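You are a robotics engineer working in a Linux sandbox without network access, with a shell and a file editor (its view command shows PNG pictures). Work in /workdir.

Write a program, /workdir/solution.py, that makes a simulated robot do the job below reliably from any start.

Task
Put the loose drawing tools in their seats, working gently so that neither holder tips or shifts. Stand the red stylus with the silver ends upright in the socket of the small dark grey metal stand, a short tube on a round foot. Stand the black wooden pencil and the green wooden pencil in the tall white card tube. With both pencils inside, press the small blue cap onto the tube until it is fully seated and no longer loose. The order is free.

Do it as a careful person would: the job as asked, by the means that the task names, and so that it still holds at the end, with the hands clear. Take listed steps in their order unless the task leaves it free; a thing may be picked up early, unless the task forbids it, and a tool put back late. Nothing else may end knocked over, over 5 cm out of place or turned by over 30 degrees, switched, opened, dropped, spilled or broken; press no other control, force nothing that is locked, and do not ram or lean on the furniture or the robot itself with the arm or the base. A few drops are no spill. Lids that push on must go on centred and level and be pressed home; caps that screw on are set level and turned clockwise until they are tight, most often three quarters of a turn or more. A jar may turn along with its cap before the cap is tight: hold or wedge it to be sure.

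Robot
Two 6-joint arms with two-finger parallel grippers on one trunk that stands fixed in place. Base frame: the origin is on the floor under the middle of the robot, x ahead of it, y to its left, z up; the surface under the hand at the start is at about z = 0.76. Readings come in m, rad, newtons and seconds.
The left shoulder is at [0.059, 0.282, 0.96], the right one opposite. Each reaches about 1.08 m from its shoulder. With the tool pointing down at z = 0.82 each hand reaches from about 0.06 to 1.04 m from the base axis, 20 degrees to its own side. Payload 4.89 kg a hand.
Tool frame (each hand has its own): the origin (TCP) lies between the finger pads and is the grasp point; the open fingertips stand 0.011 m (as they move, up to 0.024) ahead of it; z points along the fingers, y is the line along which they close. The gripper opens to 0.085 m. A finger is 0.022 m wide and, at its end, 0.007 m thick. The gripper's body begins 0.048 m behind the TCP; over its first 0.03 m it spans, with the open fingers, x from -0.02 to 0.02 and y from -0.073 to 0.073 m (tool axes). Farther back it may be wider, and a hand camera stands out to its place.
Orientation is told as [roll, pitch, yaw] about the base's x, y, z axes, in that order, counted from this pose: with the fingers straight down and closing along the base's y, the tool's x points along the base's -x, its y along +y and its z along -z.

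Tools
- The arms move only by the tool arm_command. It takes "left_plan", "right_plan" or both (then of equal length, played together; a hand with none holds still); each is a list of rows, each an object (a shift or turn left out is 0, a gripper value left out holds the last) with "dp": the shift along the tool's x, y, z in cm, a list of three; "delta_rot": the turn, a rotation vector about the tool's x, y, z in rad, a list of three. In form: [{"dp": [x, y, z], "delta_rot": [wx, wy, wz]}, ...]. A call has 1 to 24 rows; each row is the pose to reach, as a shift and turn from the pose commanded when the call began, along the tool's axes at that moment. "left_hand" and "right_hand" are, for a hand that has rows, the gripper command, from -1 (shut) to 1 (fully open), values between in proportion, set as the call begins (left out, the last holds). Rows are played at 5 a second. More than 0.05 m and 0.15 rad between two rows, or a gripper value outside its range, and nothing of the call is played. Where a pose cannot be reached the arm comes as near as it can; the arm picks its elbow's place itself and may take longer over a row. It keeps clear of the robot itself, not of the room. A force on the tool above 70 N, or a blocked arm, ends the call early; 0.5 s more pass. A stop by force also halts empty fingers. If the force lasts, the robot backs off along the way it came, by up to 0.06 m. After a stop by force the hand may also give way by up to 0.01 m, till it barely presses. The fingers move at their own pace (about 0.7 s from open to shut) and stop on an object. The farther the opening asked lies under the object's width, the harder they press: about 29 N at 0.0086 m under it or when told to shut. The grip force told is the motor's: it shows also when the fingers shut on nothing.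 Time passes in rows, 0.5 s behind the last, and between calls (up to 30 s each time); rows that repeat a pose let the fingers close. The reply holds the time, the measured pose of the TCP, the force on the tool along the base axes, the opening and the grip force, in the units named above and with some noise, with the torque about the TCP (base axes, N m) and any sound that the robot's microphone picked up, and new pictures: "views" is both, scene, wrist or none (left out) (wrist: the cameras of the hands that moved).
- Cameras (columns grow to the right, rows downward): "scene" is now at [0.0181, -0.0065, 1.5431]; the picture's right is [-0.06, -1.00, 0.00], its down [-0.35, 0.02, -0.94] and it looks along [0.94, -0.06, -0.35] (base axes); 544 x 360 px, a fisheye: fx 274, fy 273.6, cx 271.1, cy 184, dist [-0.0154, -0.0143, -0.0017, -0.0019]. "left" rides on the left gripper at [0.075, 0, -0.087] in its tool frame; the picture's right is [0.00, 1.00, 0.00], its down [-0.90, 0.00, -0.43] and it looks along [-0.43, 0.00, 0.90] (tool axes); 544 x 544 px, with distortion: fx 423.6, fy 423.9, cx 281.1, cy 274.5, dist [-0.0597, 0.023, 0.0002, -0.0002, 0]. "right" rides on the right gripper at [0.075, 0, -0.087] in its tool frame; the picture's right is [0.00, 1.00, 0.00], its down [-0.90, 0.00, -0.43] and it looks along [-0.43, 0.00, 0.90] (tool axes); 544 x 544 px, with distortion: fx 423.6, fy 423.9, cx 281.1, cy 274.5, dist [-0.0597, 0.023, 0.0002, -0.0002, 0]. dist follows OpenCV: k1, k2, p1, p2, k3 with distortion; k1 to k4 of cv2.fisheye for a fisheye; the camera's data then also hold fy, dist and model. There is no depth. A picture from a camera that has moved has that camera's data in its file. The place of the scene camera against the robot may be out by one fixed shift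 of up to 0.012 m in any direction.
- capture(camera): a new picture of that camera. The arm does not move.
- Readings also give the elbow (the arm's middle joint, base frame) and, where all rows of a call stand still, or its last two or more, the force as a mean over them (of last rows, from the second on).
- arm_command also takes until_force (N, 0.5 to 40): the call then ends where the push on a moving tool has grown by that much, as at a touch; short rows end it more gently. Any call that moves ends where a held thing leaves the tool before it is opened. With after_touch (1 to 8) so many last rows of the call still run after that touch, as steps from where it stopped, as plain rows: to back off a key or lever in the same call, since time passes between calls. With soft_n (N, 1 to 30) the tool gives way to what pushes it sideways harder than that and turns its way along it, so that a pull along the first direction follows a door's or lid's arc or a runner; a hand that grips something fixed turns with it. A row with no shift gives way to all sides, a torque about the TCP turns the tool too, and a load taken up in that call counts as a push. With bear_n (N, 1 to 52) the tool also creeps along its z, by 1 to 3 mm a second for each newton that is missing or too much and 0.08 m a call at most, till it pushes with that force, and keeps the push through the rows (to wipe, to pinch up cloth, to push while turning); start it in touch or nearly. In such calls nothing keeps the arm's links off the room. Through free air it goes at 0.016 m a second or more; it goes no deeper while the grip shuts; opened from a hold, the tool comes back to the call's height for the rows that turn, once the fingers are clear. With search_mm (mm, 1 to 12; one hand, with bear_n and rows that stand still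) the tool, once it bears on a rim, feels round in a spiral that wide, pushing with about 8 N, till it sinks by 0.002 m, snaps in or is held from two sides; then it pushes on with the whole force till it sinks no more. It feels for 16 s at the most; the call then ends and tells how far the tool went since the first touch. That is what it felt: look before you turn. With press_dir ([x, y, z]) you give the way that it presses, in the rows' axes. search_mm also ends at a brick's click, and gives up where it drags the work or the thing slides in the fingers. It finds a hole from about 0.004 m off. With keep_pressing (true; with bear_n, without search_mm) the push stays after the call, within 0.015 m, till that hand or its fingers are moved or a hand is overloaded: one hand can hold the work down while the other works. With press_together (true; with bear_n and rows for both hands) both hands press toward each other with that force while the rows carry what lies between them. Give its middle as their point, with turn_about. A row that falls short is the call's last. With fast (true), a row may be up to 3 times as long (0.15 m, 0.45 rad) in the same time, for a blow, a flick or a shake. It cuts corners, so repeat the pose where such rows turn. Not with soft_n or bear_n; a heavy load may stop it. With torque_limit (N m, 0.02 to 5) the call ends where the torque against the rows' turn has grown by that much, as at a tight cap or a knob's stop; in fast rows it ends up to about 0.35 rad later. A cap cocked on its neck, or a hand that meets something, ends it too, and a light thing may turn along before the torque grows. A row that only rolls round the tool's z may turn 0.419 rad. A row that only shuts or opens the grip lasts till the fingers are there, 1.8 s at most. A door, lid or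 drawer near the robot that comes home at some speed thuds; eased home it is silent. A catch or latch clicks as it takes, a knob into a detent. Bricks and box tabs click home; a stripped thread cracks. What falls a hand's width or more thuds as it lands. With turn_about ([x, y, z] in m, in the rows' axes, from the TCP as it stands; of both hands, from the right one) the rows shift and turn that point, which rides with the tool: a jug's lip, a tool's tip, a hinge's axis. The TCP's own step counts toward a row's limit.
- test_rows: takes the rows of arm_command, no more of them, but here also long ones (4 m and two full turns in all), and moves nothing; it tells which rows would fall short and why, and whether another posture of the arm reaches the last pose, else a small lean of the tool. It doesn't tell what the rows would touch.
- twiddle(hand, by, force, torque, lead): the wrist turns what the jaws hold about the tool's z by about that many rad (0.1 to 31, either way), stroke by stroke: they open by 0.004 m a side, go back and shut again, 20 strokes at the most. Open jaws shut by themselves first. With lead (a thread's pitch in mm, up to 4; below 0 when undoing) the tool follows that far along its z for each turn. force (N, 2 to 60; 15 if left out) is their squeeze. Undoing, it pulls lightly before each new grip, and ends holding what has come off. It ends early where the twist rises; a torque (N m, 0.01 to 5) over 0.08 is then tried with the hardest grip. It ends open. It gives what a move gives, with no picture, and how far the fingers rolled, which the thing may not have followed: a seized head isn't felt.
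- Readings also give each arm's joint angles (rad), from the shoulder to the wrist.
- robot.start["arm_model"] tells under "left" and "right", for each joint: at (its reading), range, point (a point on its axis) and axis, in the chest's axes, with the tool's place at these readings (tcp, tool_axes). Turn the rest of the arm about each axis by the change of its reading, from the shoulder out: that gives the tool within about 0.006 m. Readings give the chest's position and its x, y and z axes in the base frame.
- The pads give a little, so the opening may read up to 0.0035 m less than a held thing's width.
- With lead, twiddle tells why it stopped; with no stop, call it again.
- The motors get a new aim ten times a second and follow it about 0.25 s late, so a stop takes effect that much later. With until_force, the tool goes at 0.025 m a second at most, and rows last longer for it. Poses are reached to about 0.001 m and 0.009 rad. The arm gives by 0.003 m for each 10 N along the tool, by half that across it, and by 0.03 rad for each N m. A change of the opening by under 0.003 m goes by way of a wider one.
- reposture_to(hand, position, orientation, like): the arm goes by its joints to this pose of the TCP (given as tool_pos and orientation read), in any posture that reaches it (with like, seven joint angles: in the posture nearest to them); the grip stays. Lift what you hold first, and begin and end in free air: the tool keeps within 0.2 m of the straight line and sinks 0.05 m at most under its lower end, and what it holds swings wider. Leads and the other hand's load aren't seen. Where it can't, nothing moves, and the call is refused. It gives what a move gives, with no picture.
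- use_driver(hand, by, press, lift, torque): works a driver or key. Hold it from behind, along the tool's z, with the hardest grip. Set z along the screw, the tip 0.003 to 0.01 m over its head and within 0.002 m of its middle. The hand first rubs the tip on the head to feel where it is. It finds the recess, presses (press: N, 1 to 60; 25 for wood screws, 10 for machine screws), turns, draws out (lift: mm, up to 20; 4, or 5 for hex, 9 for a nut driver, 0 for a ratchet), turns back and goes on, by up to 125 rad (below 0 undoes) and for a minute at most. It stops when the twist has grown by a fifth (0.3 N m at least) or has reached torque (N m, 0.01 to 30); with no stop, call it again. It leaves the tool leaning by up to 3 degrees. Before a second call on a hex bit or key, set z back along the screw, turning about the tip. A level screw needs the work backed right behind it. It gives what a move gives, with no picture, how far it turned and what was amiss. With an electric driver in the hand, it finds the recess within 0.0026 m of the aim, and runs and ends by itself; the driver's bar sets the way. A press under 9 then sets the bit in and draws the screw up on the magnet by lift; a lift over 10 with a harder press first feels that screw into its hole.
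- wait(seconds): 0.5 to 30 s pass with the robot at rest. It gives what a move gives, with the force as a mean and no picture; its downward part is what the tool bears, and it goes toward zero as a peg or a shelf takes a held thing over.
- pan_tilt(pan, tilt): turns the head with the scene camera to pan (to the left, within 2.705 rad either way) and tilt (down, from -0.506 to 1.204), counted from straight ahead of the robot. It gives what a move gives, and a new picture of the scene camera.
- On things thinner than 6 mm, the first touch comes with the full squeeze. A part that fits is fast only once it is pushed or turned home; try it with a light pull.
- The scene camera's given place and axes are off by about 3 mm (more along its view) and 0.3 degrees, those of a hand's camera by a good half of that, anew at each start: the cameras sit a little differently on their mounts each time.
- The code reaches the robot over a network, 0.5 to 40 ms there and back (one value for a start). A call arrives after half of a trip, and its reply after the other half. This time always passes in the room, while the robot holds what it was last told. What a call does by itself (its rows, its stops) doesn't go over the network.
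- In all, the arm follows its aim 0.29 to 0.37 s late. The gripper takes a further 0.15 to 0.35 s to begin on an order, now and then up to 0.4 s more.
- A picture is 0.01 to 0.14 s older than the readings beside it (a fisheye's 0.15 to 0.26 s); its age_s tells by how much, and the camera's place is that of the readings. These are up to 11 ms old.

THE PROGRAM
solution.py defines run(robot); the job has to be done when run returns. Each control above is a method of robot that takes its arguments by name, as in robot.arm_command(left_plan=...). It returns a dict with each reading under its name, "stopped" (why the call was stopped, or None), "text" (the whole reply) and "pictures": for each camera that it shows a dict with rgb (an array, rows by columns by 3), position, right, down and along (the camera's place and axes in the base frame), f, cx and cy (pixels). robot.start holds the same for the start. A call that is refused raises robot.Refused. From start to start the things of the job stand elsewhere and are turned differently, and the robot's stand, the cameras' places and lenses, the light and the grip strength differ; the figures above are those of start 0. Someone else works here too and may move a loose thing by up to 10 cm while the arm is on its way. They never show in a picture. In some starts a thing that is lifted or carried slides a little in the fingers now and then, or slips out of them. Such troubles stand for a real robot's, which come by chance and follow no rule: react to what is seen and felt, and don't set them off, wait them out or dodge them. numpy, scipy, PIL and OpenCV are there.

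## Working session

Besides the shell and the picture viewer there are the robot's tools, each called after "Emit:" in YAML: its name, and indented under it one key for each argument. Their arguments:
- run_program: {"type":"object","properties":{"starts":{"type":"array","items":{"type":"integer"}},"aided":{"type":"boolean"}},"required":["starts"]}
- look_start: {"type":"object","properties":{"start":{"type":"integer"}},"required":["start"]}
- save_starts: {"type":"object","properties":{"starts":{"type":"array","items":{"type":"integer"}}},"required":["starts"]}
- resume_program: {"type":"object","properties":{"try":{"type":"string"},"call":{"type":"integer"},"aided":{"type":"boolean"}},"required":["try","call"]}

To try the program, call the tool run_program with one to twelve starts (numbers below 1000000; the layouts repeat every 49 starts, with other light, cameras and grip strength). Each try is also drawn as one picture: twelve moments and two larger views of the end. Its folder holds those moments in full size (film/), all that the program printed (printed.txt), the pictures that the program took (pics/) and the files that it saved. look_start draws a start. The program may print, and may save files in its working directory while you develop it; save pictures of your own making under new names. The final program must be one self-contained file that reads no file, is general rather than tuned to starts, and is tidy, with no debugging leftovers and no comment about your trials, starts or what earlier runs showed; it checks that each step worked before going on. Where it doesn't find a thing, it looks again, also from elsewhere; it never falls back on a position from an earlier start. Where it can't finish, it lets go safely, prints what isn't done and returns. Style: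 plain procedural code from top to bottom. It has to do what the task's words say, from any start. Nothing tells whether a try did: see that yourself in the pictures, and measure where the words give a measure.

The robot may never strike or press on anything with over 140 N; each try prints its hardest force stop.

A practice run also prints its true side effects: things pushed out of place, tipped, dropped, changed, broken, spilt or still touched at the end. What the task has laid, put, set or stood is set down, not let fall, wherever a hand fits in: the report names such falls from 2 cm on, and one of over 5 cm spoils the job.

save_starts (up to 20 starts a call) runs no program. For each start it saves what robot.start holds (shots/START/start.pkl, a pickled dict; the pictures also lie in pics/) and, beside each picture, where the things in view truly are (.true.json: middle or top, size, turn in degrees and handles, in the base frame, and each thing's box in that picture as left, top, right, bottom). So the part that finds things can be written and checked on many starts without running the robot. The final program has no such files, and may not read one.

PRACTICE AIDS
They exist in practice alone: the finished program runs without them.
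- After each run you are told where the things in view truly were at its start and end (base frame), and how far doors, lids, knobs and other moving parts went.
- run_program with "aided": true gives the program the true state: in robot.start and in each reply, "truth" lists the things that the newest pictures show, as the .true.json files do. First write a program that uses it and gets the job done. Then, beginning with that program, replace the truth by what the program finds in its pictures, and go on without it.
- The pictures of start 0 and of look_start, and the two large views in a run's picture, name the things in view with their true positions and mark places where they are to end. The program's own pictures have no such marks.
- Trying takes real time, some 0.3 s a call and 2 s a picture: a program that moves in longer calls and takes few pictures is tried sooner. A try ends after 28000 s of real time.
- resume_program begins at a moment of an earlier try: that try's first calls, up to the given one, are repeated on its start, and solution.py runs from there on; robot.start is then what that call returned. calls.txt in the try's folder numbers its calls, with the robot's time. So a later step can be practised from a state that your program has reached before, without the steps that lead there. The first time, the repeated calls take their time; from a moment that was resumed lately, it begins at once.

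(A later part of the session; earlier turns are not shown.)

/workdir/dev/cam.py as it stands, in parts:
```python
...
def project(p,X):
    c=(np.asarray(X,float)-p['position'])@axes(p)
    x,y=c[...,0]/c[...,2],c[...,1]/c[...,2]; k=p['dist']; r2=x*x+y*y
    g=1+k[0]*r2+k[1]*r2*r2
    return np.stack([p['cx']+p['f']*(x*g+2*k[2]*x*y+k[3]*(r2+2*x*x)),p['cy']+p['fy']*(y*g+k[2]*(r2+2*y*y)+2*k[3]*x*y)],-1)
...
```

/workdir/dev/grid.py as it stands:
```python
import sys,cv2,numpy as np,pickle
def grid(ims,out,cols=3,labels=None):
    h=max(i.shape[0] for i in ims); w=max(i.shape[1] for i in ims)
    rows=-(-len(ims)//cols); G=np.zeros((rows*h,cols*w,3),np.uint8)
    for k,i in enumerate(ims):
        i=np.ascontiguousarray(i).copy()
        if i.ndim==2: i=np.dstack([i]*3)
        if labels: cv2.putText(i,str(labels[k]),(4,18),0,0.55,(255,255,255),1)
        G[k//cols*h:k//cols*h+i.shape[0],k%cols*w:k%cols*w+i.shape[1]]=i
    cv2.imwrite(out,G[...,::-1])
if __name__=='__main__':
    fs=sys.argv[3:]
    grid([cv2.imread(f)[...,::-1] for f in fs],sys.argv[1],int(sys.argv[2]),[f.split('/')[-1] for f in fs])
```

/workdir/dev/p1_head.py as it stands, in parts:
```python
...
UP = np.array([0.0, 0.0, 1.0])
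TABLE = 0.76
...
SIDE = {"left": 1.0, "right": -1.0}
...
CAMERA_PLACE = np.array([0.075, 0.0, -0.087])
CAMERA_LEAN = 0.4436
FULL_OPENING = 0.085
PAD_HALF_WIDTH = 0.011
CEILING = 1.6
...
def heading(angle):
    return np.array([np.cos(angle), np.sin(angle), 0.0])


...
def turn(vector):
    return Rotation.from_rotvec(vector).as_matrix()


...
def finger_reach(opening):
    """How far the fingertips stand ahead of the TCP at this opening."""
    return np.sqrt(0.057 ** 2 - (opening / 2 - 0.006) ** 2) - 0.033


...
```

View /workdir/viz/sv0.png

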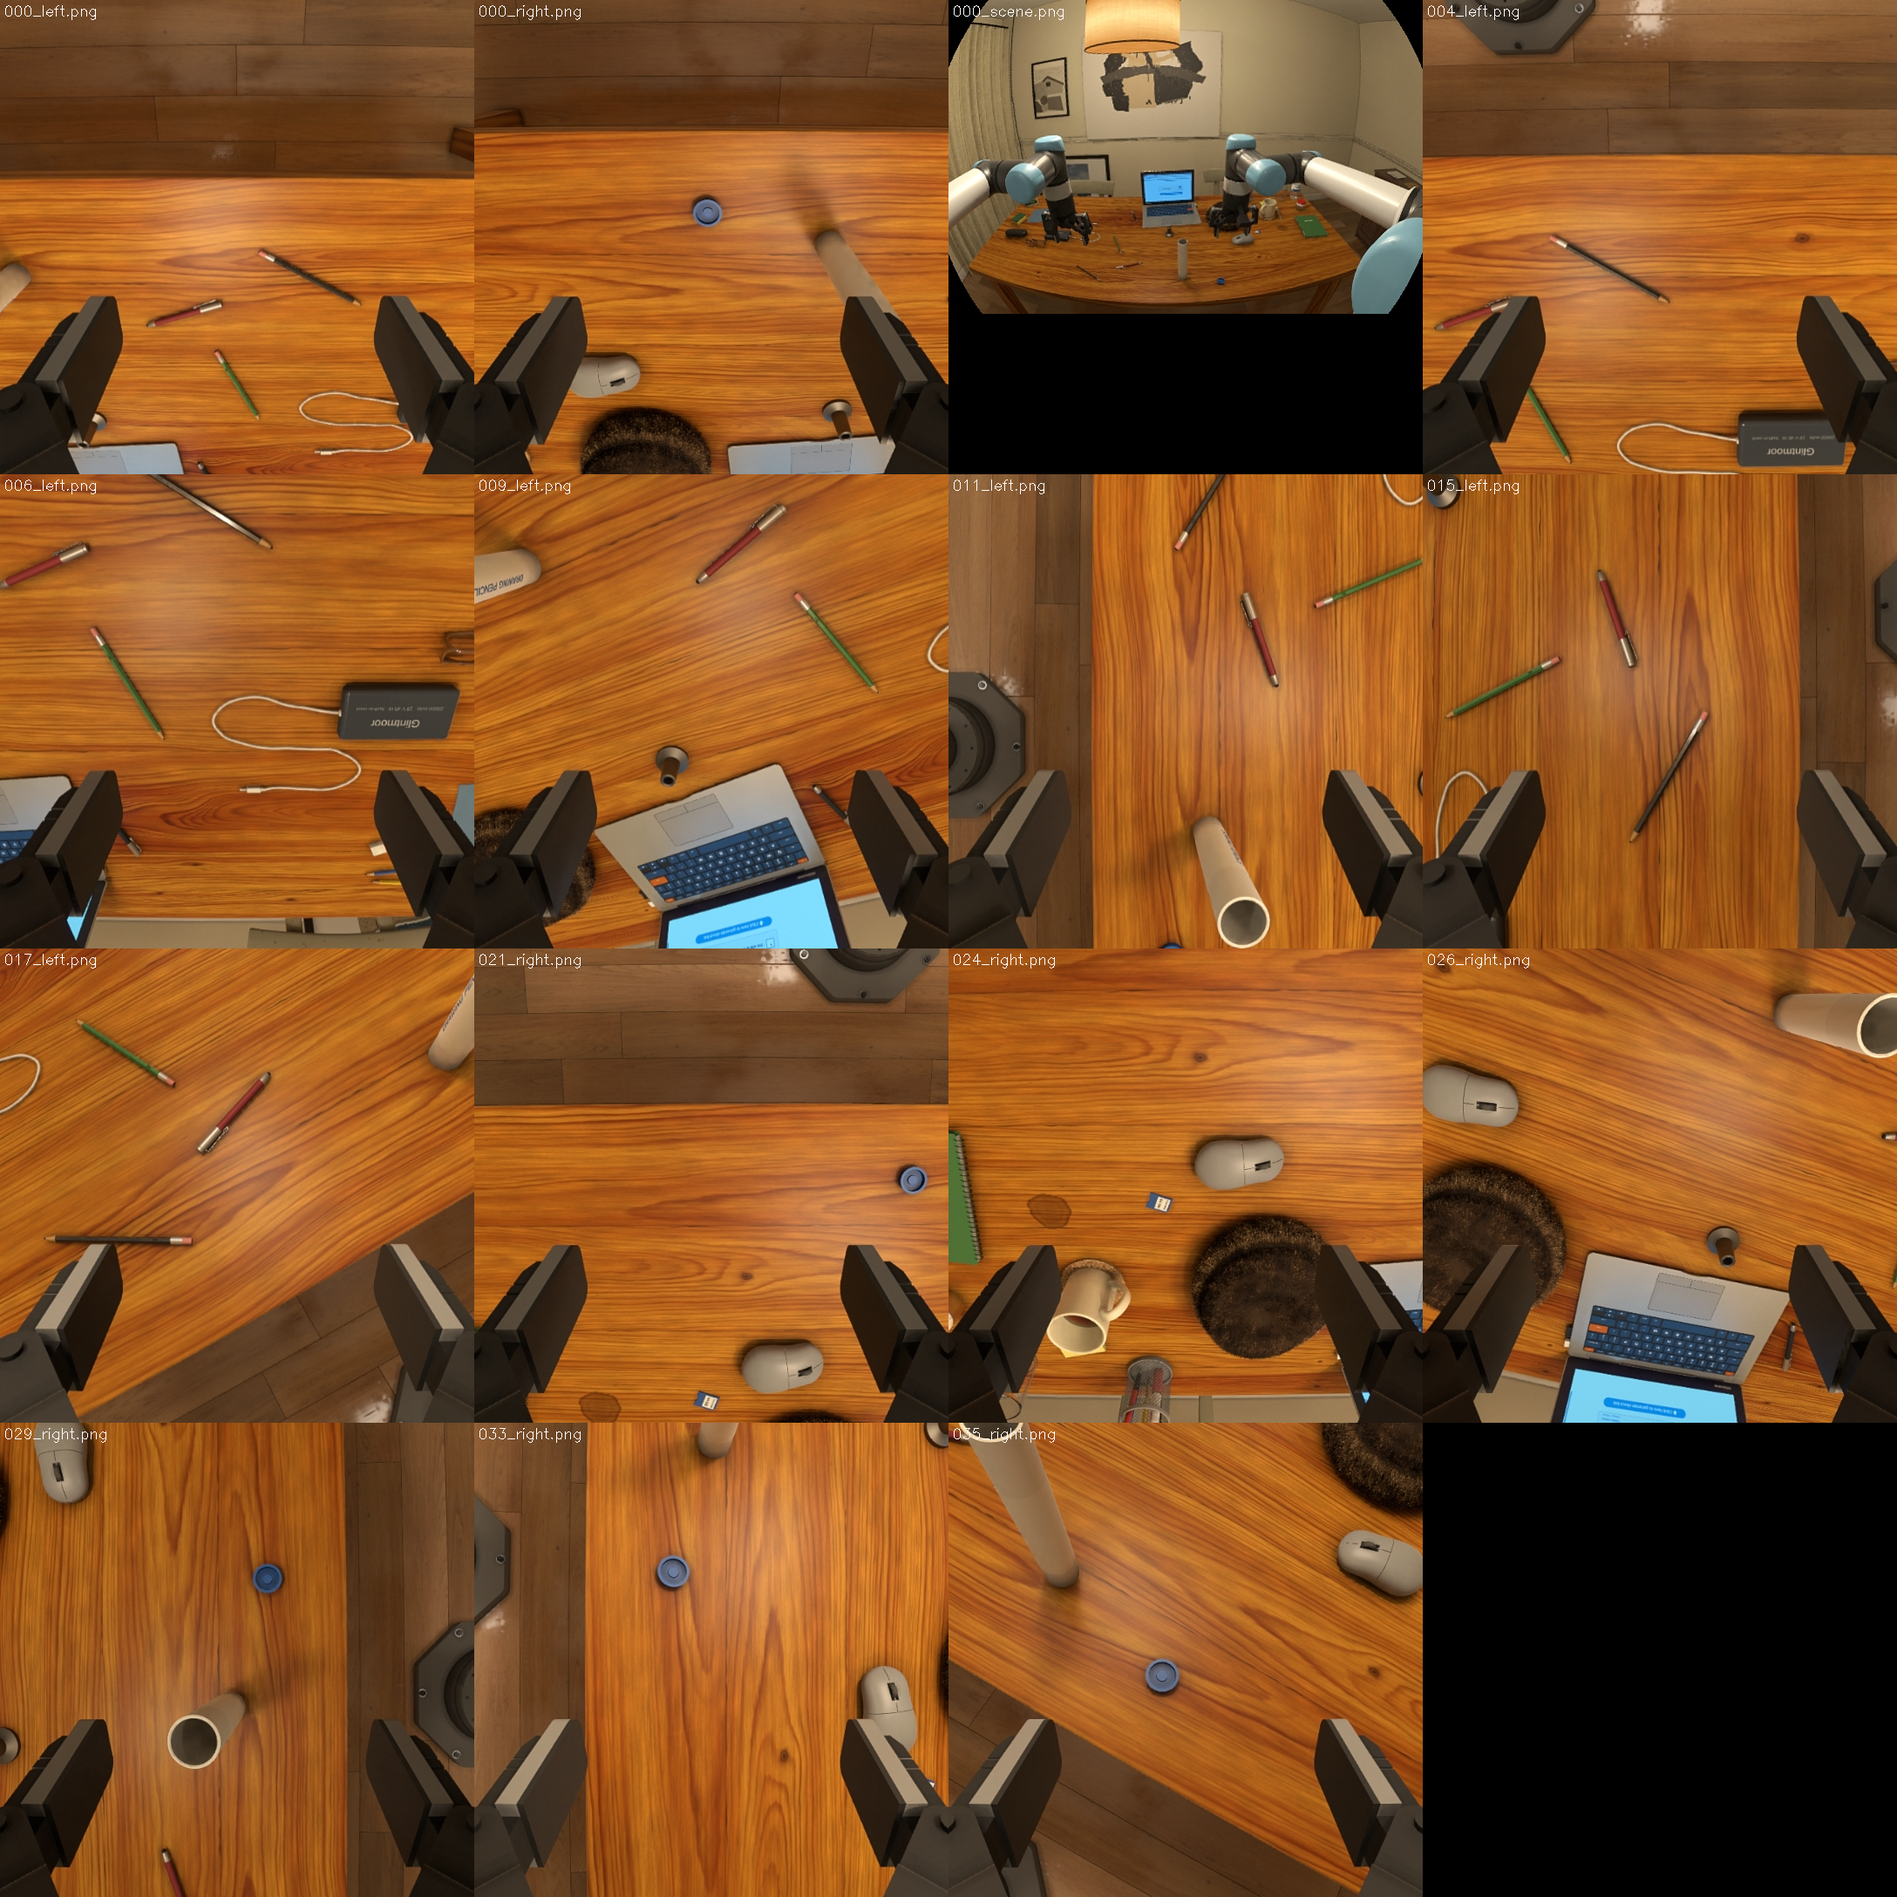

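```bash
cd /workdir && cat > dev/p3_camera.py <<'EOF'


# ---------------------------------------------------------------- pictures

def make_view(picture, hand, opening, mount):
    """A picture with its camera's pose, corrected by the mount's error, and without the fingers."""
    axes = np.array([picture["right"], picture["down"], picture["along"]], float).T
    axes = Rotation.from_matrix(axes).as_matrix()
    view = SimpleNamespace(hand=hand, given=(np.array(picture["position"], float), axes), dist=picture["dist"],
                           focus=np.array([picture["f"], picture["fy"]]),
                           centre=np.array([picture["cx"], picture["cy"]]),
                           colours=np.log(np.asarray(picture["rgb"], np.float32) + 8))
    remount(view, mount)
    tool = axes @ CAMERA_AXES.T
    hidden = np.zeros(view.colours.shape[:2], np.uint8)
    for side in (1, -1):
        inner, reach = side * (opening / 2 - 0.002), finger_reach(opening)
        finger = [(x, inner + side * wide, z) for x in (-0.014, 0.014)
                  for wide, z in ((0, reach + 0.003), (0.012, reach + 0.003), (0, -0.06), (0.045, -0.06),
                                  (0.026, reach - 0.036))]
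        corners = pixels(view, view.given[0] + (np.array(finger) - CAMERA_PLACE) @ tool.T, straight_lens=True)
        cv2.fillConvexPoly(hidden, cv2.convexHull(corners.astype(np.int32)), 1)
    view.colours[hidden > 0] = np.nan
    return view


def remount(view, mount):
    place, axes = view.given
    view.place, view.axes = place + axes @ mount[:3], axes @ turn(mount[3:])


def pixels(view, points, straight_lens=False):
    """Column and row at which points show; far outside the picture for those out of sight."""
    local = (points - view.place) @ view.axes
    flat = local[..., :2] / np.maximum(local[..., 2:], 1e-3)
    if not straight_lens:
        k1, k2, p1, p2, k3 = view.dist
        x, y = np.moveaxis(np.clip(flat, -1.2, 1.2), -1, 0)
        r2 = x * x + y * y
        bend = 1 + r2 * (k1 + r2 * (k2 + r2 * k3)) + 2 * (p1 * y + p2 * x)
        flat = np.stack([x * bend + p2 * r2, y * bend + p1 * r2], -1)
    return flat * view.focus + view.centre


def sample(view, points):
    """Log colours at these points (any array of them); nan where the view doesn't show them."""
    where = pixels(view, points).astype(np.float32)
    colours = cv2.remap(view.colours, where.reshape(-1, where.shape[-2], 2), None, cv2.INTER_LINEAR,
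                        borderMode=cv2.BORDER_CONSTANT, borderValue=(np.nan,) * 4)
    return colours.reshape(points.shape)


def level_grid(low, high, height, step):
    """Points of a level grid between two corners, indexed by x and y."""
    x, y = np.meshgrid(np.arange(low[0], high[0], step), np.arange(low[1], high[1], step), indexing="ij")
    return np.stack([x, y, np.full_like(x, height)], -1)


def blurred(image, sigma):
    """A Gaussian blur that passes over nan."""
    known = np.isfinite(image)
    total = cv2.GaussianBlur(np.where(known, image, 0).astype(np.float32), (0, 0), sigma)
    return total / np.maximum(cv2.GaussianBlur(known.astype(np.float32), (0, 0), sigma), 1e-6)


def calibrate(views):
    """The mount's error (shift and turn, in camera axes) of each hand camera: the one with which
    the wood grain of all views falls together on the table."""
    mounts = np.zeros((2, 6))
    for step, sigma in [(0.003, 1.5)] * 4 + [(0.002, 1.0)] * 3 + [(0.001, 1.0)] * 2:
        grid = level_grid((0.55, -0.55), (0.97, 0.55), TABLE, step)
        count, total, total_slope = np.zeros(grid.shape[:2]), np.zeros(grid.shape[:2]), np.zeros((*grid.shape[:2], 12))
        grains = []
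        for view in views:
            colours = sample(view, grid)
            grain = blurred(colours[..., 1], sigma) - blurred(colours[..., 1], 4 * sigma)
            redness = blurred(colours[..., 0] - colours[..., 2], 1.0)
            wood = np.isfinite(colours[..., 1])
            wood &= redness > 0.6 * np.median(redness[wood])
            wood = cv2.erode(wood.astype(np.uint8), np.ones((int(0.012 / step),) * 2)) > 0
            grain /= grain[wood].std()
            gx, gy = (slope[wood] for slope in np.gradient(grain, step))
            ray = grid[wood] - view.place
            pull = np.stack([gx, gy, -(gx * ray[:, 0] + gy * ray[:, 1]) / ray[:, 2]], 1)
            slopes = np.zeros((len(ray), 2, 6))
            slopes[:, list(SIDE).index(view.hand)] = np.hstack([pull @ view.axes, np.cross(ray, pull) @ view.axes])
            grains.append((wood, grain[wood], slopes.reshape(-1, 12)))
            count[wood] += 1
            total[wood] += grain[wood]
            total_slope[wood] += slopes.reshape(-1, 12)
        prior = np.tile(np.repeat([1 / 0.002, 1 / 0.004], 3), 2) ** 2
        normal, wanted = np.diag(prior), -prior * mounts.ravel()
        for wood, grain, slopes in grains:
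            misfit, slopes = grain - total[wood] / count[wood], slopes - total_slope[wood] / count[wood, None]
            weighted = slopes.T / (1 + (misfit / 0.5) ** 2)
            normal, wanted = normal + weighted @ slopes, wanted + weighted @ misfit
        mounts += np.linalg.solve(normal, wanted).reshape(2, 6)
        for view in views:
            remount(view, mounts[list(SIDE).index(view.hand)])
        if DEBUG: print(step, np.round(1000 * mounts.ravel(), 2))
    return dict(zip(SIDE, mounts))
EOF
python3 - <<'EOF'
import re
s=open('/workdir/dev/p1_head.py').read()
if 'CAMERA_AXES' not in s:
    s=s.replace('CAMERA_LEAN = 0.4436\n','CAMERA_LEAN = 0.4436\nCAMERA_AXES = Rotation.from_euler("zy", [np.pi / 2, -CAMERA_LEAN]).as_matrix()\n')
open('/workdir/dev/p1_head.py','w').write(s)
EOF
cat > dev/lib.py <<'EOF'
import glob, json, os, pickle, re, sys, time
import numpy as np, cv2
def load_code(*parts):
    g={'DEBUG':False}
    for p in parts: exec(compile(open('/workdir/dev/'+p).read(),p,'exec'),g)
    return g
def load_pic(path):
    d=json.load(open(path[:-4]+'.json')); d['rgb']=cv2.imread(path)[...,::-1].copy(); return d
def survey_files(run):
    return [f for f in sorted(glob.glob(run+'/pics/*.png')) if not os.path.basename(f).startswith('000') and 'scene' not in f][:12]
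def hand_of(f): return 'left' if 'left' in os.path.basename(f) else 'right'
def show(logc):
    return np.clip(np.nan_to_num(np.exp(logc)-8),0,255).astype(np.uint8)[...,::-1].copy()
EOF
cat > dev/t_cal.py <<'EOF'
from lib import *
g=load_code('p1_head.py','p3_camera.py'); globals().update(g); g['DEBUG']=True
np.set_printoptions(suppress=True,linewidth=200)
print(CAMERA_AXES.T)
run=sys.argv[1]
views=[make_view(load_pic(f),hand_of(f),0.085,np.zeros(6)) for f in survey_files(run)]
cv2.imwrite('/workdir/viz/mask.png',np.hstack([show(v.colours) for v in views[:3]]))
t=time.time(); m=calibrate(views); print(time.time()-t)
EOF
cd dev && python3 t_cal.py ../runs/010_start0
```

```text
[[ 0.          1.          0.        ]
 [-0.90321242  0.         -0.4291938 ]
 [-0.4291938   0.          0.90321242]]
0.003 [ 0.01 -0.21 -0.15 -1.81 -2.82  0.81  1.43  0.25  0.75  3.73  1.87  0.76]
0.003 [-0.28 -0.39 -0.59 -2.58 -2.63  1.31  1.97  0.96  0.77  5.36  1.77  1.23]
0.003 [-0.31 -0.43 -0.7  -2.76 -2.67  1.43  1.96  0.92  0.77  5.36  1.94  1.45]
0.003 [-0.29 -0.44 -0.72 -2.81 -2.72  1.47  1.9   0.94  0.77  5.44  2.11  1.55]
0.002 [-0.13 -0.79 -0.71 -3.66 -2.96  1.77  1.9   0.18  0.62  3.8   2.19  1.62]
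0.002 [-0.11 -0.84 -0.71 -3.79 -3.    1.85  1.87  0.07  0.6   3.56  2.26  1.63]
0.002 [-0.11 -0.85 -0.71 -3.81 -3.01  1.87  1.86  0.06  0.59  3.53  2.28  1.63]
0.001 [-0.09 -0.84 -0.76 -3.84 -3.07  1.92  1.79 -0.09  0.51  3.19  2.45  1.67]
0.001 [-0.08 -0.83 -0.78 -3.84 -3.08  1.93  1.78 -0.11  0.5   3.15  2.47  1.67]
6.999274253845215
```

View /workdir/viz/mask.png

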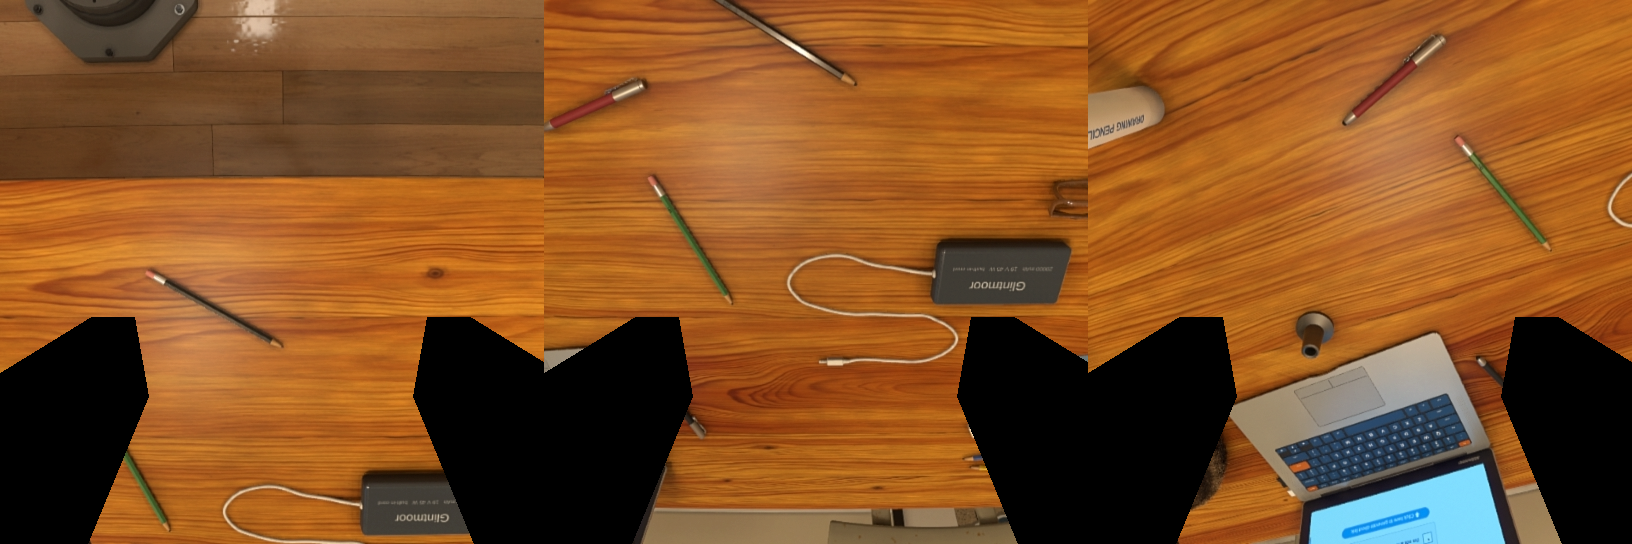

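```bash
cd /workdir/dev && cat > t_cache.py <<'EOF'
from lib import *
g=load_code('p1_head.py','p3_camera.py'); globals().update(g)
np.set_printoptions(suppress=True,linewidth=200)
os.makedirs('/workdir/cache',exist_ok=True)
for run in sys.argv[1:]:
    views=[make_view(load_pic(f),hand_of(f),0.085,np.zeros(6)) for f in survey_files(run)]
    m=calibrate(views)
    print(run,np.round(1000*m['left'],1),np.round(1000*m['right'],1),flush=True)
    pickle.dump(m,open('/workdir/cache/'+os.path.basename(run)+'.pkl','wb'))
EOF
cat >> lib.py <<'EOF'
def load_views(g,run):
    m=pickle.load(open('/workdir/cache/'+os.path.basename(run)+'.pkl','rb'))
    return [g['make_view'](load_pic(f),hand_of(f),0.085,m[hand_of(f)]) for f in survey_files(run)]
def start_of(run): return int(run.rstrip('/').split('start')[-1])
def truth(run):
    out={}
    for f in glob.glob('/workdir/shots/%d/pics/*.true.json'%(start_of(run)%49)):
        d=json.load(open(f))
        for t in (d if isinstance(d,list) else d.get('things',d)):
            out[json.dumps({k:v for k,v in t.items() if 'box' not in k})]=t
    return list(out.values())
EOF
python3 t_cache.py ../runs/010_start* ; cat ../shots/0/pics/*scene*.true.json
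```

```text
../runs/010_start0 [-0.1 -0.8 -0.8 -3.8 -3.1  1.9] [ 1.8 -0.1  0.5  3.1  2.5  1.7]
../runs/010_start1 [ 0.2 -0.6 -1.3 -0.7  1.3 -1.4] [-1.   1.1 -0.1  1.   5.6 -2.2]
../runs/010_start10 [-0.   0.4  0.8 -0.8  0.7 -2.4] [ 2.2  1.9 -0.2 -2.9 -1.5  0. ]
../runs/010_start11 [ 2.4  1.1  1.3  0.5  1.5 -4.9] [-0.7  0.2  0.5 -1.3  0.2 -2.9]
../runs/010_start12 [ 0.4  0.2  1.4 -0.1 -2.5 -4.5] [ 1.4 -0.5  0.8 -0.5  0.9 -0.9]
../runs/010_start2 [ 0.7  1.4  0.6 -5.3 -1.2  0.5] [-0.5  1.6  2.8 -2.4  0.6  5.4]
../runs/010_start3 [ 0.3  0.4 -0.4  4.3 -0.3 -1.9] [ 0.6  1.2 -0.2  1.   4.8 -5.2]
../runs/010_start4 [-1.8 -1.  -0.1  2.1  1.  -3.8] [ 0.8 -0.2 -1.8 -1.4  1.8 -3.4]
../runs/010_start5 [ 0.9  0.7  1.5 -0.7 -0.5 -1.6] [ 1.   2.3  4.6 -1.4 -0.2  1.1]
../runs/010_start6 [-0.4  1.3 -1.1  1.4  2.3 -3.7] [ 0.1  0.1 -0.  -0.6  2.9  0.1]
../runs/010_start7 [ 1.3 -0.9 -0.5 -1.7 -1.5  7.5] [-0.5 -0.   1.2 -0.8  2.   7.9]
../runs/010_start9 [ 1.1 -0.7  0.6  1.2 -0.2 -6.3] [ 1.7  1.1 -2.6  2.1  1.8 -1.4]
{"time_s": 0.0, "things": [{"name": "stylus", "centre": [0.779, 0.188, 0.765], "size": [0.122, 0.014, 0.009], "yaw": 109.0, "tilt": 3, "foot_top_z": [0.76, 0.77], "box": [192, 299, 223, 311]}, {"name": "stylus stand", "top": [1.018, 0.007, 0.768], "size": [0.019, 0.019], "yaw": 140.0}, {"name": "drawing pencil", "centre": [0.72, 0.373, 0.764], "size": [0.172, 0.008, 0.008], "yaw": 60.0, "tilt": 0, "foot_top_z": [0.76, 0.768], "box": [145, 303, 176, 323]}, {"name": "pencil tube", "top": [0.716, -0.046, 0.764], "size": [0.023, 0.023], "yaw": -65.0}, {"name": "drawing pencil", "centre": [0.93, 0.269, 0.764], "size": [0.172, 0.008, 0.008], "yaw": 24.0, "tilt": 0, "foot_top_z": [0.76, 0.768], "box": [189, 269, 199, 293]}, {"name": "card tube", "centre": [0.716, -0.046, 0.86], "size":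 [0.037, 0.037, 0.2], "yaw": -65.0, "tilt": 0, "foot_top_z": [0.76, 0.96], "box": [263, 275, 275, 321]}, {"name": "blue cap", "centre": [0.67, -0.2, 0.765], "size": [0.034, 0.034, 0.01], "yaw": -90.0, "tilt": 0, "foot_top_z": [0.76, 0.77], "box": [307, 319, 317, 327]}]}
```

```bash
cd /workdir/dev && cat > t_mosaic.py <<'EOF'
from lib import *
import warnings; warnings.simplefilter('ignore')
g=load_code('p1_head.py','p3_camera.py'); globals().update(g)
ims=[]
for run in sys.argv[1:]:
    views=load_views(g,run)
    grid=level_grid((0.42,-0.65),(1.2,0.7),0.764,0.0015)
    L=[]
    for v in views:
        c=sample(v,grid)
        near=c[(grid[...,0]>0.55)&(grid[...,0]<0.97)]
        wood=np.nanmedian(near,0)
        print(np.round(np.exp(wood)-8),end=' ')
        L.append(c-wood)
    print()
    M=np.nanmedian(L,0)
    ims.append(show(M+np.log([170,90,35]))[::-1,::-1])
from grid import grid as G
cv2.imwrite('/workdir/viz/mosaic.png',np.vstack([np.hstack(ims[i:i+2]) for i in range(0,len(ims),2)]))
EOF
python3 t_mosaic.py ../runs/010_start{0,1,2,3,4,5}
```

```text
[184. 103.  36.] [172.  97.  33.] [177. 100.  31.] [179. 100.  33.] [160.  89.  27.] [174.  98.  31.] [183. 103.  34.] [188. 107.  38.] [181. 104.  36.] [152.  84.  26.] [187. 105.  36.] [170.  97.  32.] 
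[168.  89.  28.] [157.  84.  27.] [169.  90.  25.] [165.  87.  24.] [160.  85.  24.] [146.  77.  20.] [178.  97.  31.] [185. 104.  36.] [160.  88.  27.] [164.  88.  25.] [167.  90.  27.] [170.  92.  28.] 
[144.  81.  26.] [154.  88.  29.] [147.  83.  24.] [137.  76.  21.] [146.  82.  24.] [145.  81.  23.] [145.  82.  25.] [156.  90.  31.] [159.  91.  29.] [159.  88.  27.] [153.  86.  26.] [146.  82.  25.] 
[228. 118.  37.] [210. 109.  36.] [222. 114.  33.] [207. 106.  30.] [220. 113.  33.] [233. 120.  35.] [202. 105.  31.] [193. 103.  32.] [213. 114.  38.] [218. 115.  36.] [218. 115.  37.] [212. 113.  36.] 
[177.  97.  34.] [164.  91.  32.] [169.  93.  29.] [156.  85.  25.] [156.  85.  26.] [164.  90.  27.] [153.  84.  28.] [173.  98.  35.] [172.  96.  33.] [153.  83.  26.] [169.  93.  32.] [162.  89.  29.] 
[163.  90.  30.] [146.  81.  26.] [162.  89.  26.] [147.  79.  23.] [156.  85.  25.] [165.  91.  27.] [176.  97.  31.] [179. 101.  35.] [167.  93.  30.] [179.  97.  30.] [168.  91.  29.] [149.  81.  24.] 
```

View /workdir/viz/mosaic.png

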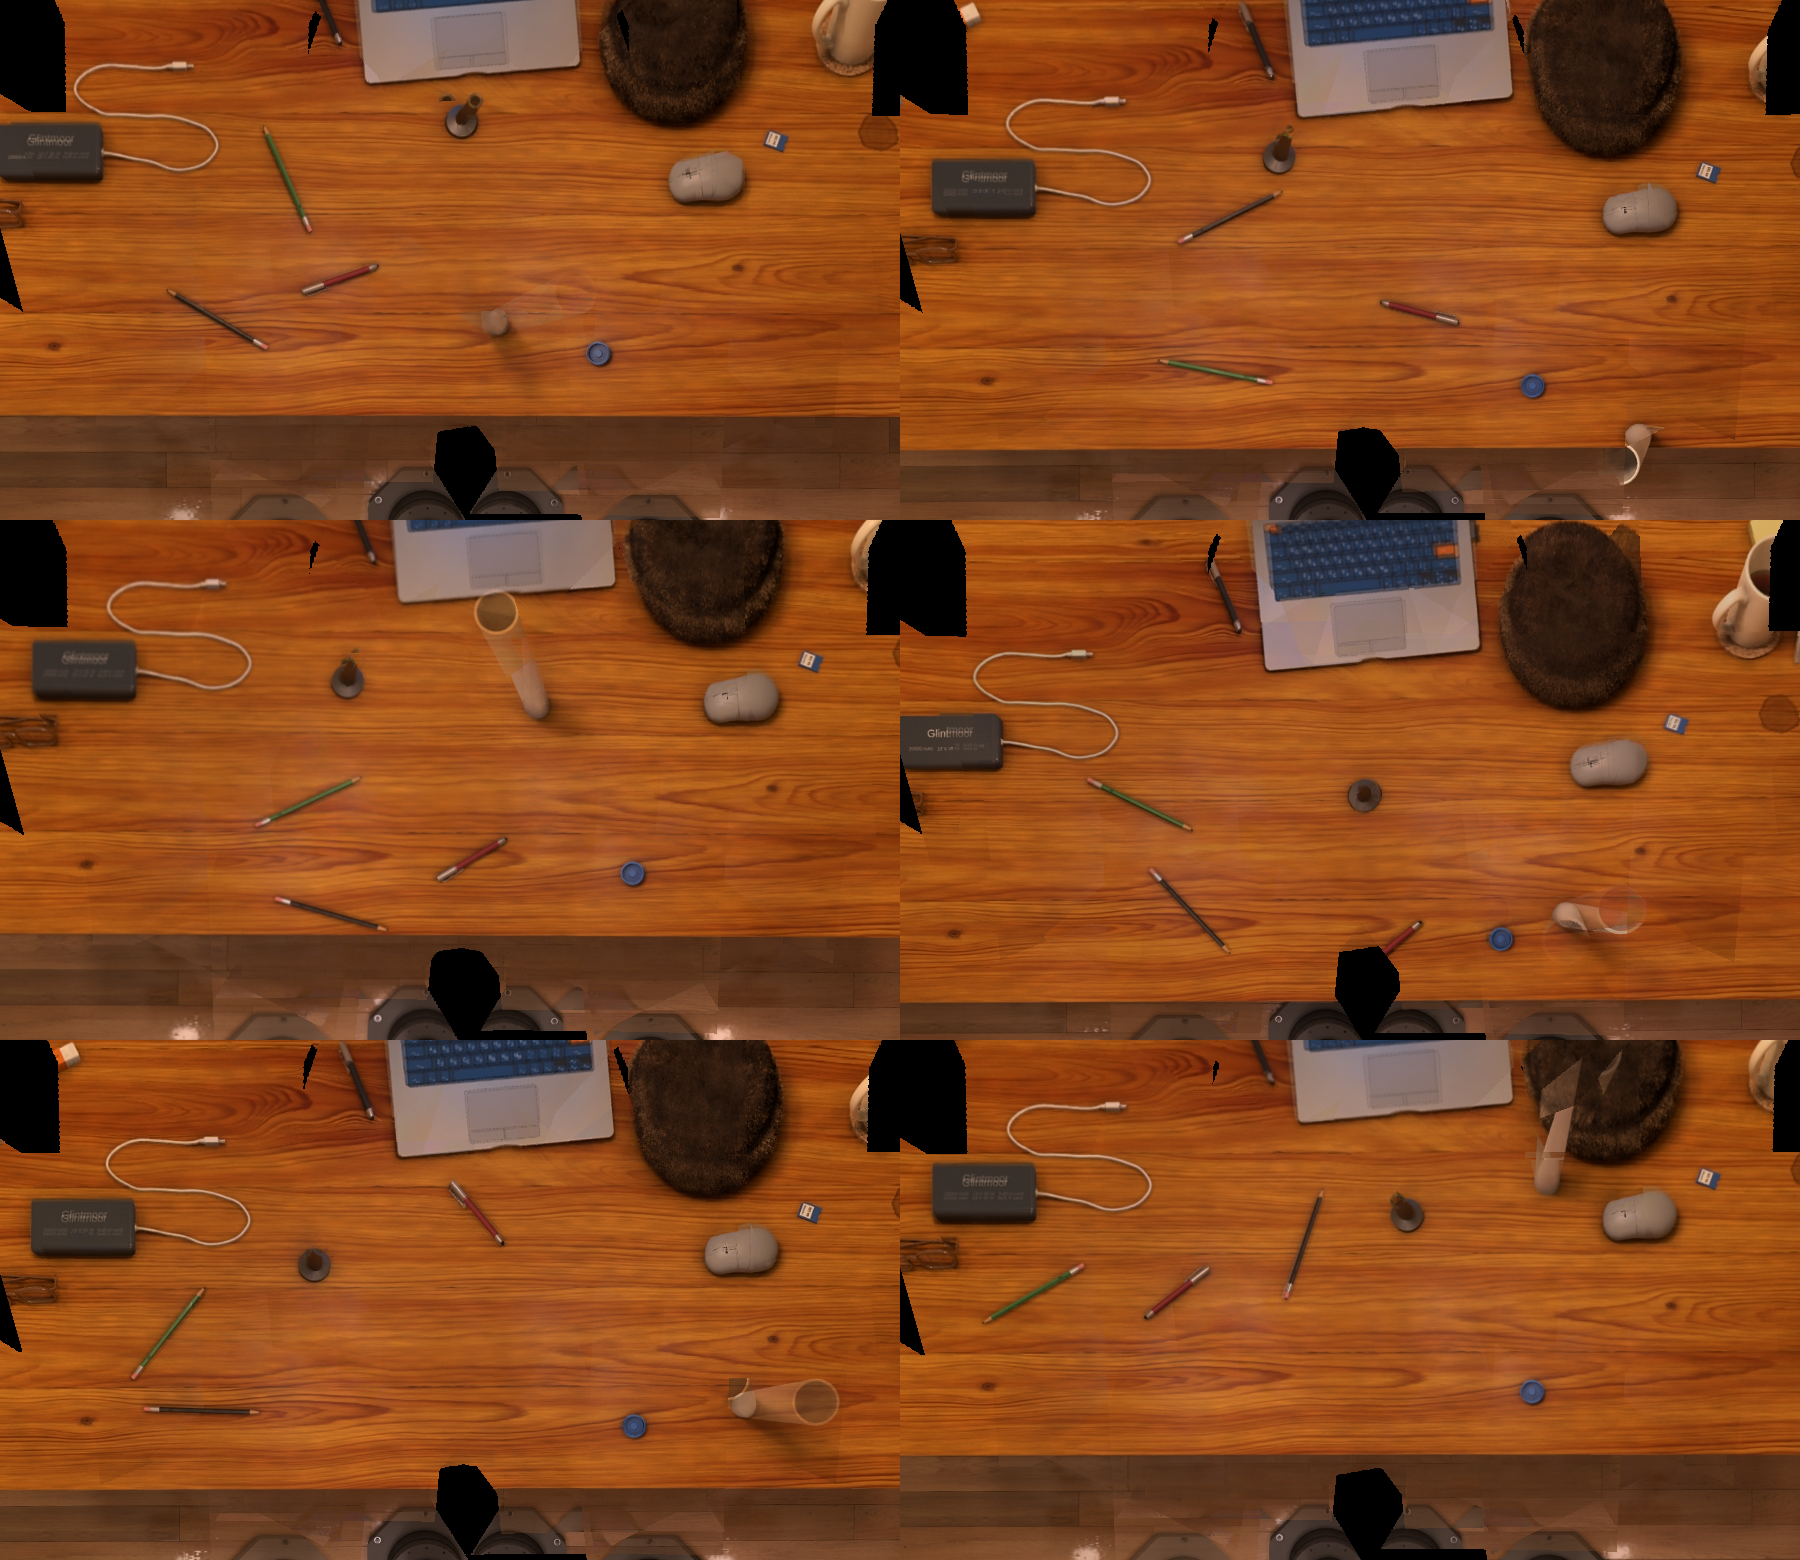

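```bash
cd /workdir/dev && cat >> lib.py <<'EOF'
def true_things(run):
    """name -> (centre, yaw)"""
    T={}; pens=[]
    for t in truth(run):
        n=t['name']
        if n=='drawing pencil':
            if not any(np.allclose(t['centre'],p[0]) for p in pens): pens.append((np.array(t['centre']),np.radians(t['yaw'])))
        elif n=='stylus': T['stylus']=(np.array(t['centre']),np.radians(t['yaw'])+np.pi)
        elif n=='blue cap': T['cap']=(np.array(t['centre']),0)
        elif n=='stylus stand' and 'top' in t: T['stand']=(np.array(t['top']),0)
        elif n=='pencil tube': T['tube']=(np.array(t['top']),0)
    T['pencils']=pens
    return T
EOF
cat > t_col.py <<'EOF'
from lib import *
import warnings; warnings.simplefilter('ignore')
import matplotlib; matplotlib.use('Agg'); import matplotlib.pyplot as plt
g=load_code('p1_head.py','p3_camera.py'); globals().update(g)
F=np.array([[1,-1,0],[0,1,-1],[0,1,0]]).T
fig,ax=plt.subplots(3,3,figsize=(20,14))
fig2,ax2=plt.subplots(1,2,figsize=(20,10))
for run in sorted(glob.glob('../runs/010_start*')):
    views=load_views(g,run); T=true_things(run)
    grid=level_grid((0.55,-0.55),(0.97,0.55),0.76,0.01)
    for v in views:
        c=sample(v,grid); wood=np.nanmedian(c.reshape(-1,3),0)
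        f=((c-wood)@F).reshape(-1,3)[::9]
        ax2[0].plot(f[:,0],f[:,1],'.',ms=1,c='orange'); ax2[1].plot(f[:,1],f[:,2],'.',ms=1,c='orange')
        for i,(cen,yaw) in enumerate(T['pencils']+[T['stylus']]):
            s=np.arange(-0.1,0.1,0.001); L=0.172 if i<2 else 0.121
            P=cen+(s[:,None]*heading(yaw))
            f=(sample(v,P[None])[0]-wood)@F
            if not np.isfinite(f).all(): continue
            k=2 if i==2 else int(np.median(f[60:140,0])<-0.52)
            for j in range(3): ax[k,j].plot(1000*(L/2-s),f[:,j],lw=0.4)
            ax2[0].plot(f[90:130:4,0],f[90:130:4,1],'.',ms=2,c='kgr'[k]); ax2[1].plot(f[90:130:4,1],f[90:130:4,2],'.',ms=2,c='kgr'[k])
        for n,col,P in (('cap','b',T['cap'][0]+np.array([0.015*heading(a)+0.004*UP for a in range(6)])),('tube','c',T['tube'][0]+np.linspace(0.02,0.15,6)[:,None]*UP),('stand','m',T['stand'][0]+np.array([0.017*heading(a)-0.003*UP for a in range(6)]))):
            f=(sample(v,P[None])[0]-wood)@F
            ax2[0].plot(f[:,0],f[:,1],'.',ms=3,c=col); ax2[1].plot(f[:,1],f[:,2],'.',ms=3,c=col)
for a in list(ax.ravel())+list(ax2): a.grid()
fig.tight_layout(); fig2.tight_layout()
fig.savefig('../viz/prof.png',dpi=80); fig2.savefig('../viz/scat.png',dpi=80)
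EOF
python3 t_col.py
```

```text
Traceback (most recent call last):
  File "/workdir/dev/t_col.py", line 3, in <module>
    import matplotlib; matplotlib.use('Agg'); import matplotlib.pyplot as plt
    ^^^^^^^^^^^^^^^^^
ModuleNotFoundError: No module named 'matplotlib'
```

```bash
cd /workdir/dev && cat >> lib.py <<'EOF'
COL=dict(k=(0,0,0),g=(0,160,0),r=(0,0,220),b=(255,0,0),c=(200,200,0),m=(200,0,200),o=(0,150,255))
class Plot:
    def __init__(s,xr,yr,w=640,h=420,dx=None,dy=None):
        s.xr,s.yr,s.w,s.h=xr,yr,w,h; s.im=np.full((h,w,3),255,np.uint8)
        for x in np.arange(np.ceil(xr[0]/dx)*dx,xr[1],dx):
            p=s.px(x,0); cv2.line(s.im,(p[0],0),(p[0],h),(215,215,215)); cv2.putText(s.im,'%g'%round(x,3),(p[0]+2,h-4),0,0.35,(0,0,0))
        for y in np.arange(np.ceil(yr[0]/dy)*dy,yr[1],dy):
            p=s.px(0,y); cv2.line(s.im,(0,p[1]),(w,p[1]),(215,215,215)); cv2.putText(s.im,'%g'%round(y,3),(2,p[1]-2),0,0.35,(0,0,0))
    def px(s,x,y): return int((x-s.xr[0])/(s.xr[1]-s.xr[0])*s.w),int((s.yr[1]-y)/(s.yr[1]-s.yr[0])*s.h)
    def dots(s,x,y,c,r=1):
        for a,b in zip(x,y):
            if np.isfinite(a+b): cv2.circle(s.im,s.px(a,b),r,COL[c],-1)
    def line(s,x,y,c):
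        cv2.polylines(s.im,[np.array([s.px(a,b) for a,b in zip(x,y) if np.isfinite(a+b)],np.int32)],False,COL[c] if isinstance(c,str) else c)
EOF
cat > t_col.py <<'EOF'
from lib import *
import warnings; warnings.simplefilter('ignore')
g=load_code('p1_head.py','p3_camera.py'); globals().update(g)
F=np.array([[1,-1,0],[0,1,-1],[0,1,0]]).T
ax=[[Plot((-25,190),(-1.6,1.0),dx=20,dy=0.25) for j in range(3)] for k in range(3)]
a0=Plot((-1.3,0.8),(-1.7,0.5),900,800,0.2,0.2); a1=Plot((-1.7,0.5),(-1.8,1.2),900,800,0.2,0.2)
for run in sorted(glob.glob('../runs/010_start*')):
    views=load_views(g,run); T=true_things(run)
    grid=level_grid((0.55,-0.3),(0.9,0.45),0.76,0.01)
    for v in views:
        c=sample(v,grid); wood=np.nanmedian(c.reshape(-1,3),0)
        f=((c-wood)@F).reshape(-1,3)[::9]
        a0.dots(f[:,0],f[:,1],'o',0); a1.dots(f[:,1],f[:,2],'o',0)
        for i,(cen,yaw) in enumerate(T['pencils']+[T['stylus']]):
            s=np.arange(-0.11,0.11,0.001); L=0.172 if i<2 else 0.121
            best=None
            for off in np.arange(-0.004,0.0041,0.0005):
                P=cen+(s[:,None]*heading(yaw))+off*heading(yaw+np.pi/2)
                f=(sample(v,P[None])[0]-wood)@F
                Q=np.array([P+o*heading(yaw+np.pi/2) for o in (-0.003,0,0.003)])
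                sc=np.linalg.norm(((sample(v,Q)-wood)@F)[:,90:150,:2],axis=-1).mean()
                if best is None or sc>best[0]: best=(sc,f)
            f=best[1]
            if not np.isfinite(f).all(): continue
            k=2 if i==2 else int(np.median(f[60:140,0]-0.5*f[60:140,1])<-0.25)
            col=tuple(int(x) for x in np.random.randint(0,220,3))
            for j in range(3): ax[k][j].line(1000*(L/2-s),f[:,j],col)
            a0.dots(f[100:150:4,0],f[100:150:4,1],'kgr'[k]); a1.dots(f[100:150:4,1],f[100:150:4,2],'kgr'[k])
        for n,col,P in (('cap','b',T['cap'][0]+np.array([0.012*heading(a)+0.003*UP for a in range(6)])),('tube','c',T['tube'][0]+np.linspace(0.02,0.15,6)[:,None]*UP),('stand','m',T['stand'][0]+np.array([0.017*heading(a)-0.003*UP for a in range(6)]))):
            f=(sample(v,P[None])[0]-wood)@F
            a0.dots(f[:,0],f[:,1],col); a1.dots(f[:,1],f[:,2],col)
cv2.imwrite('../viz/prof.png',np.vstack([np.hstack([p.im for p in r]) for r in ax])); cv2.imwrite('../viz/scat.png',np.hstack([a0.im,a1.im]))
EOF
python3 t_col.py
```

```text
(no output)
```

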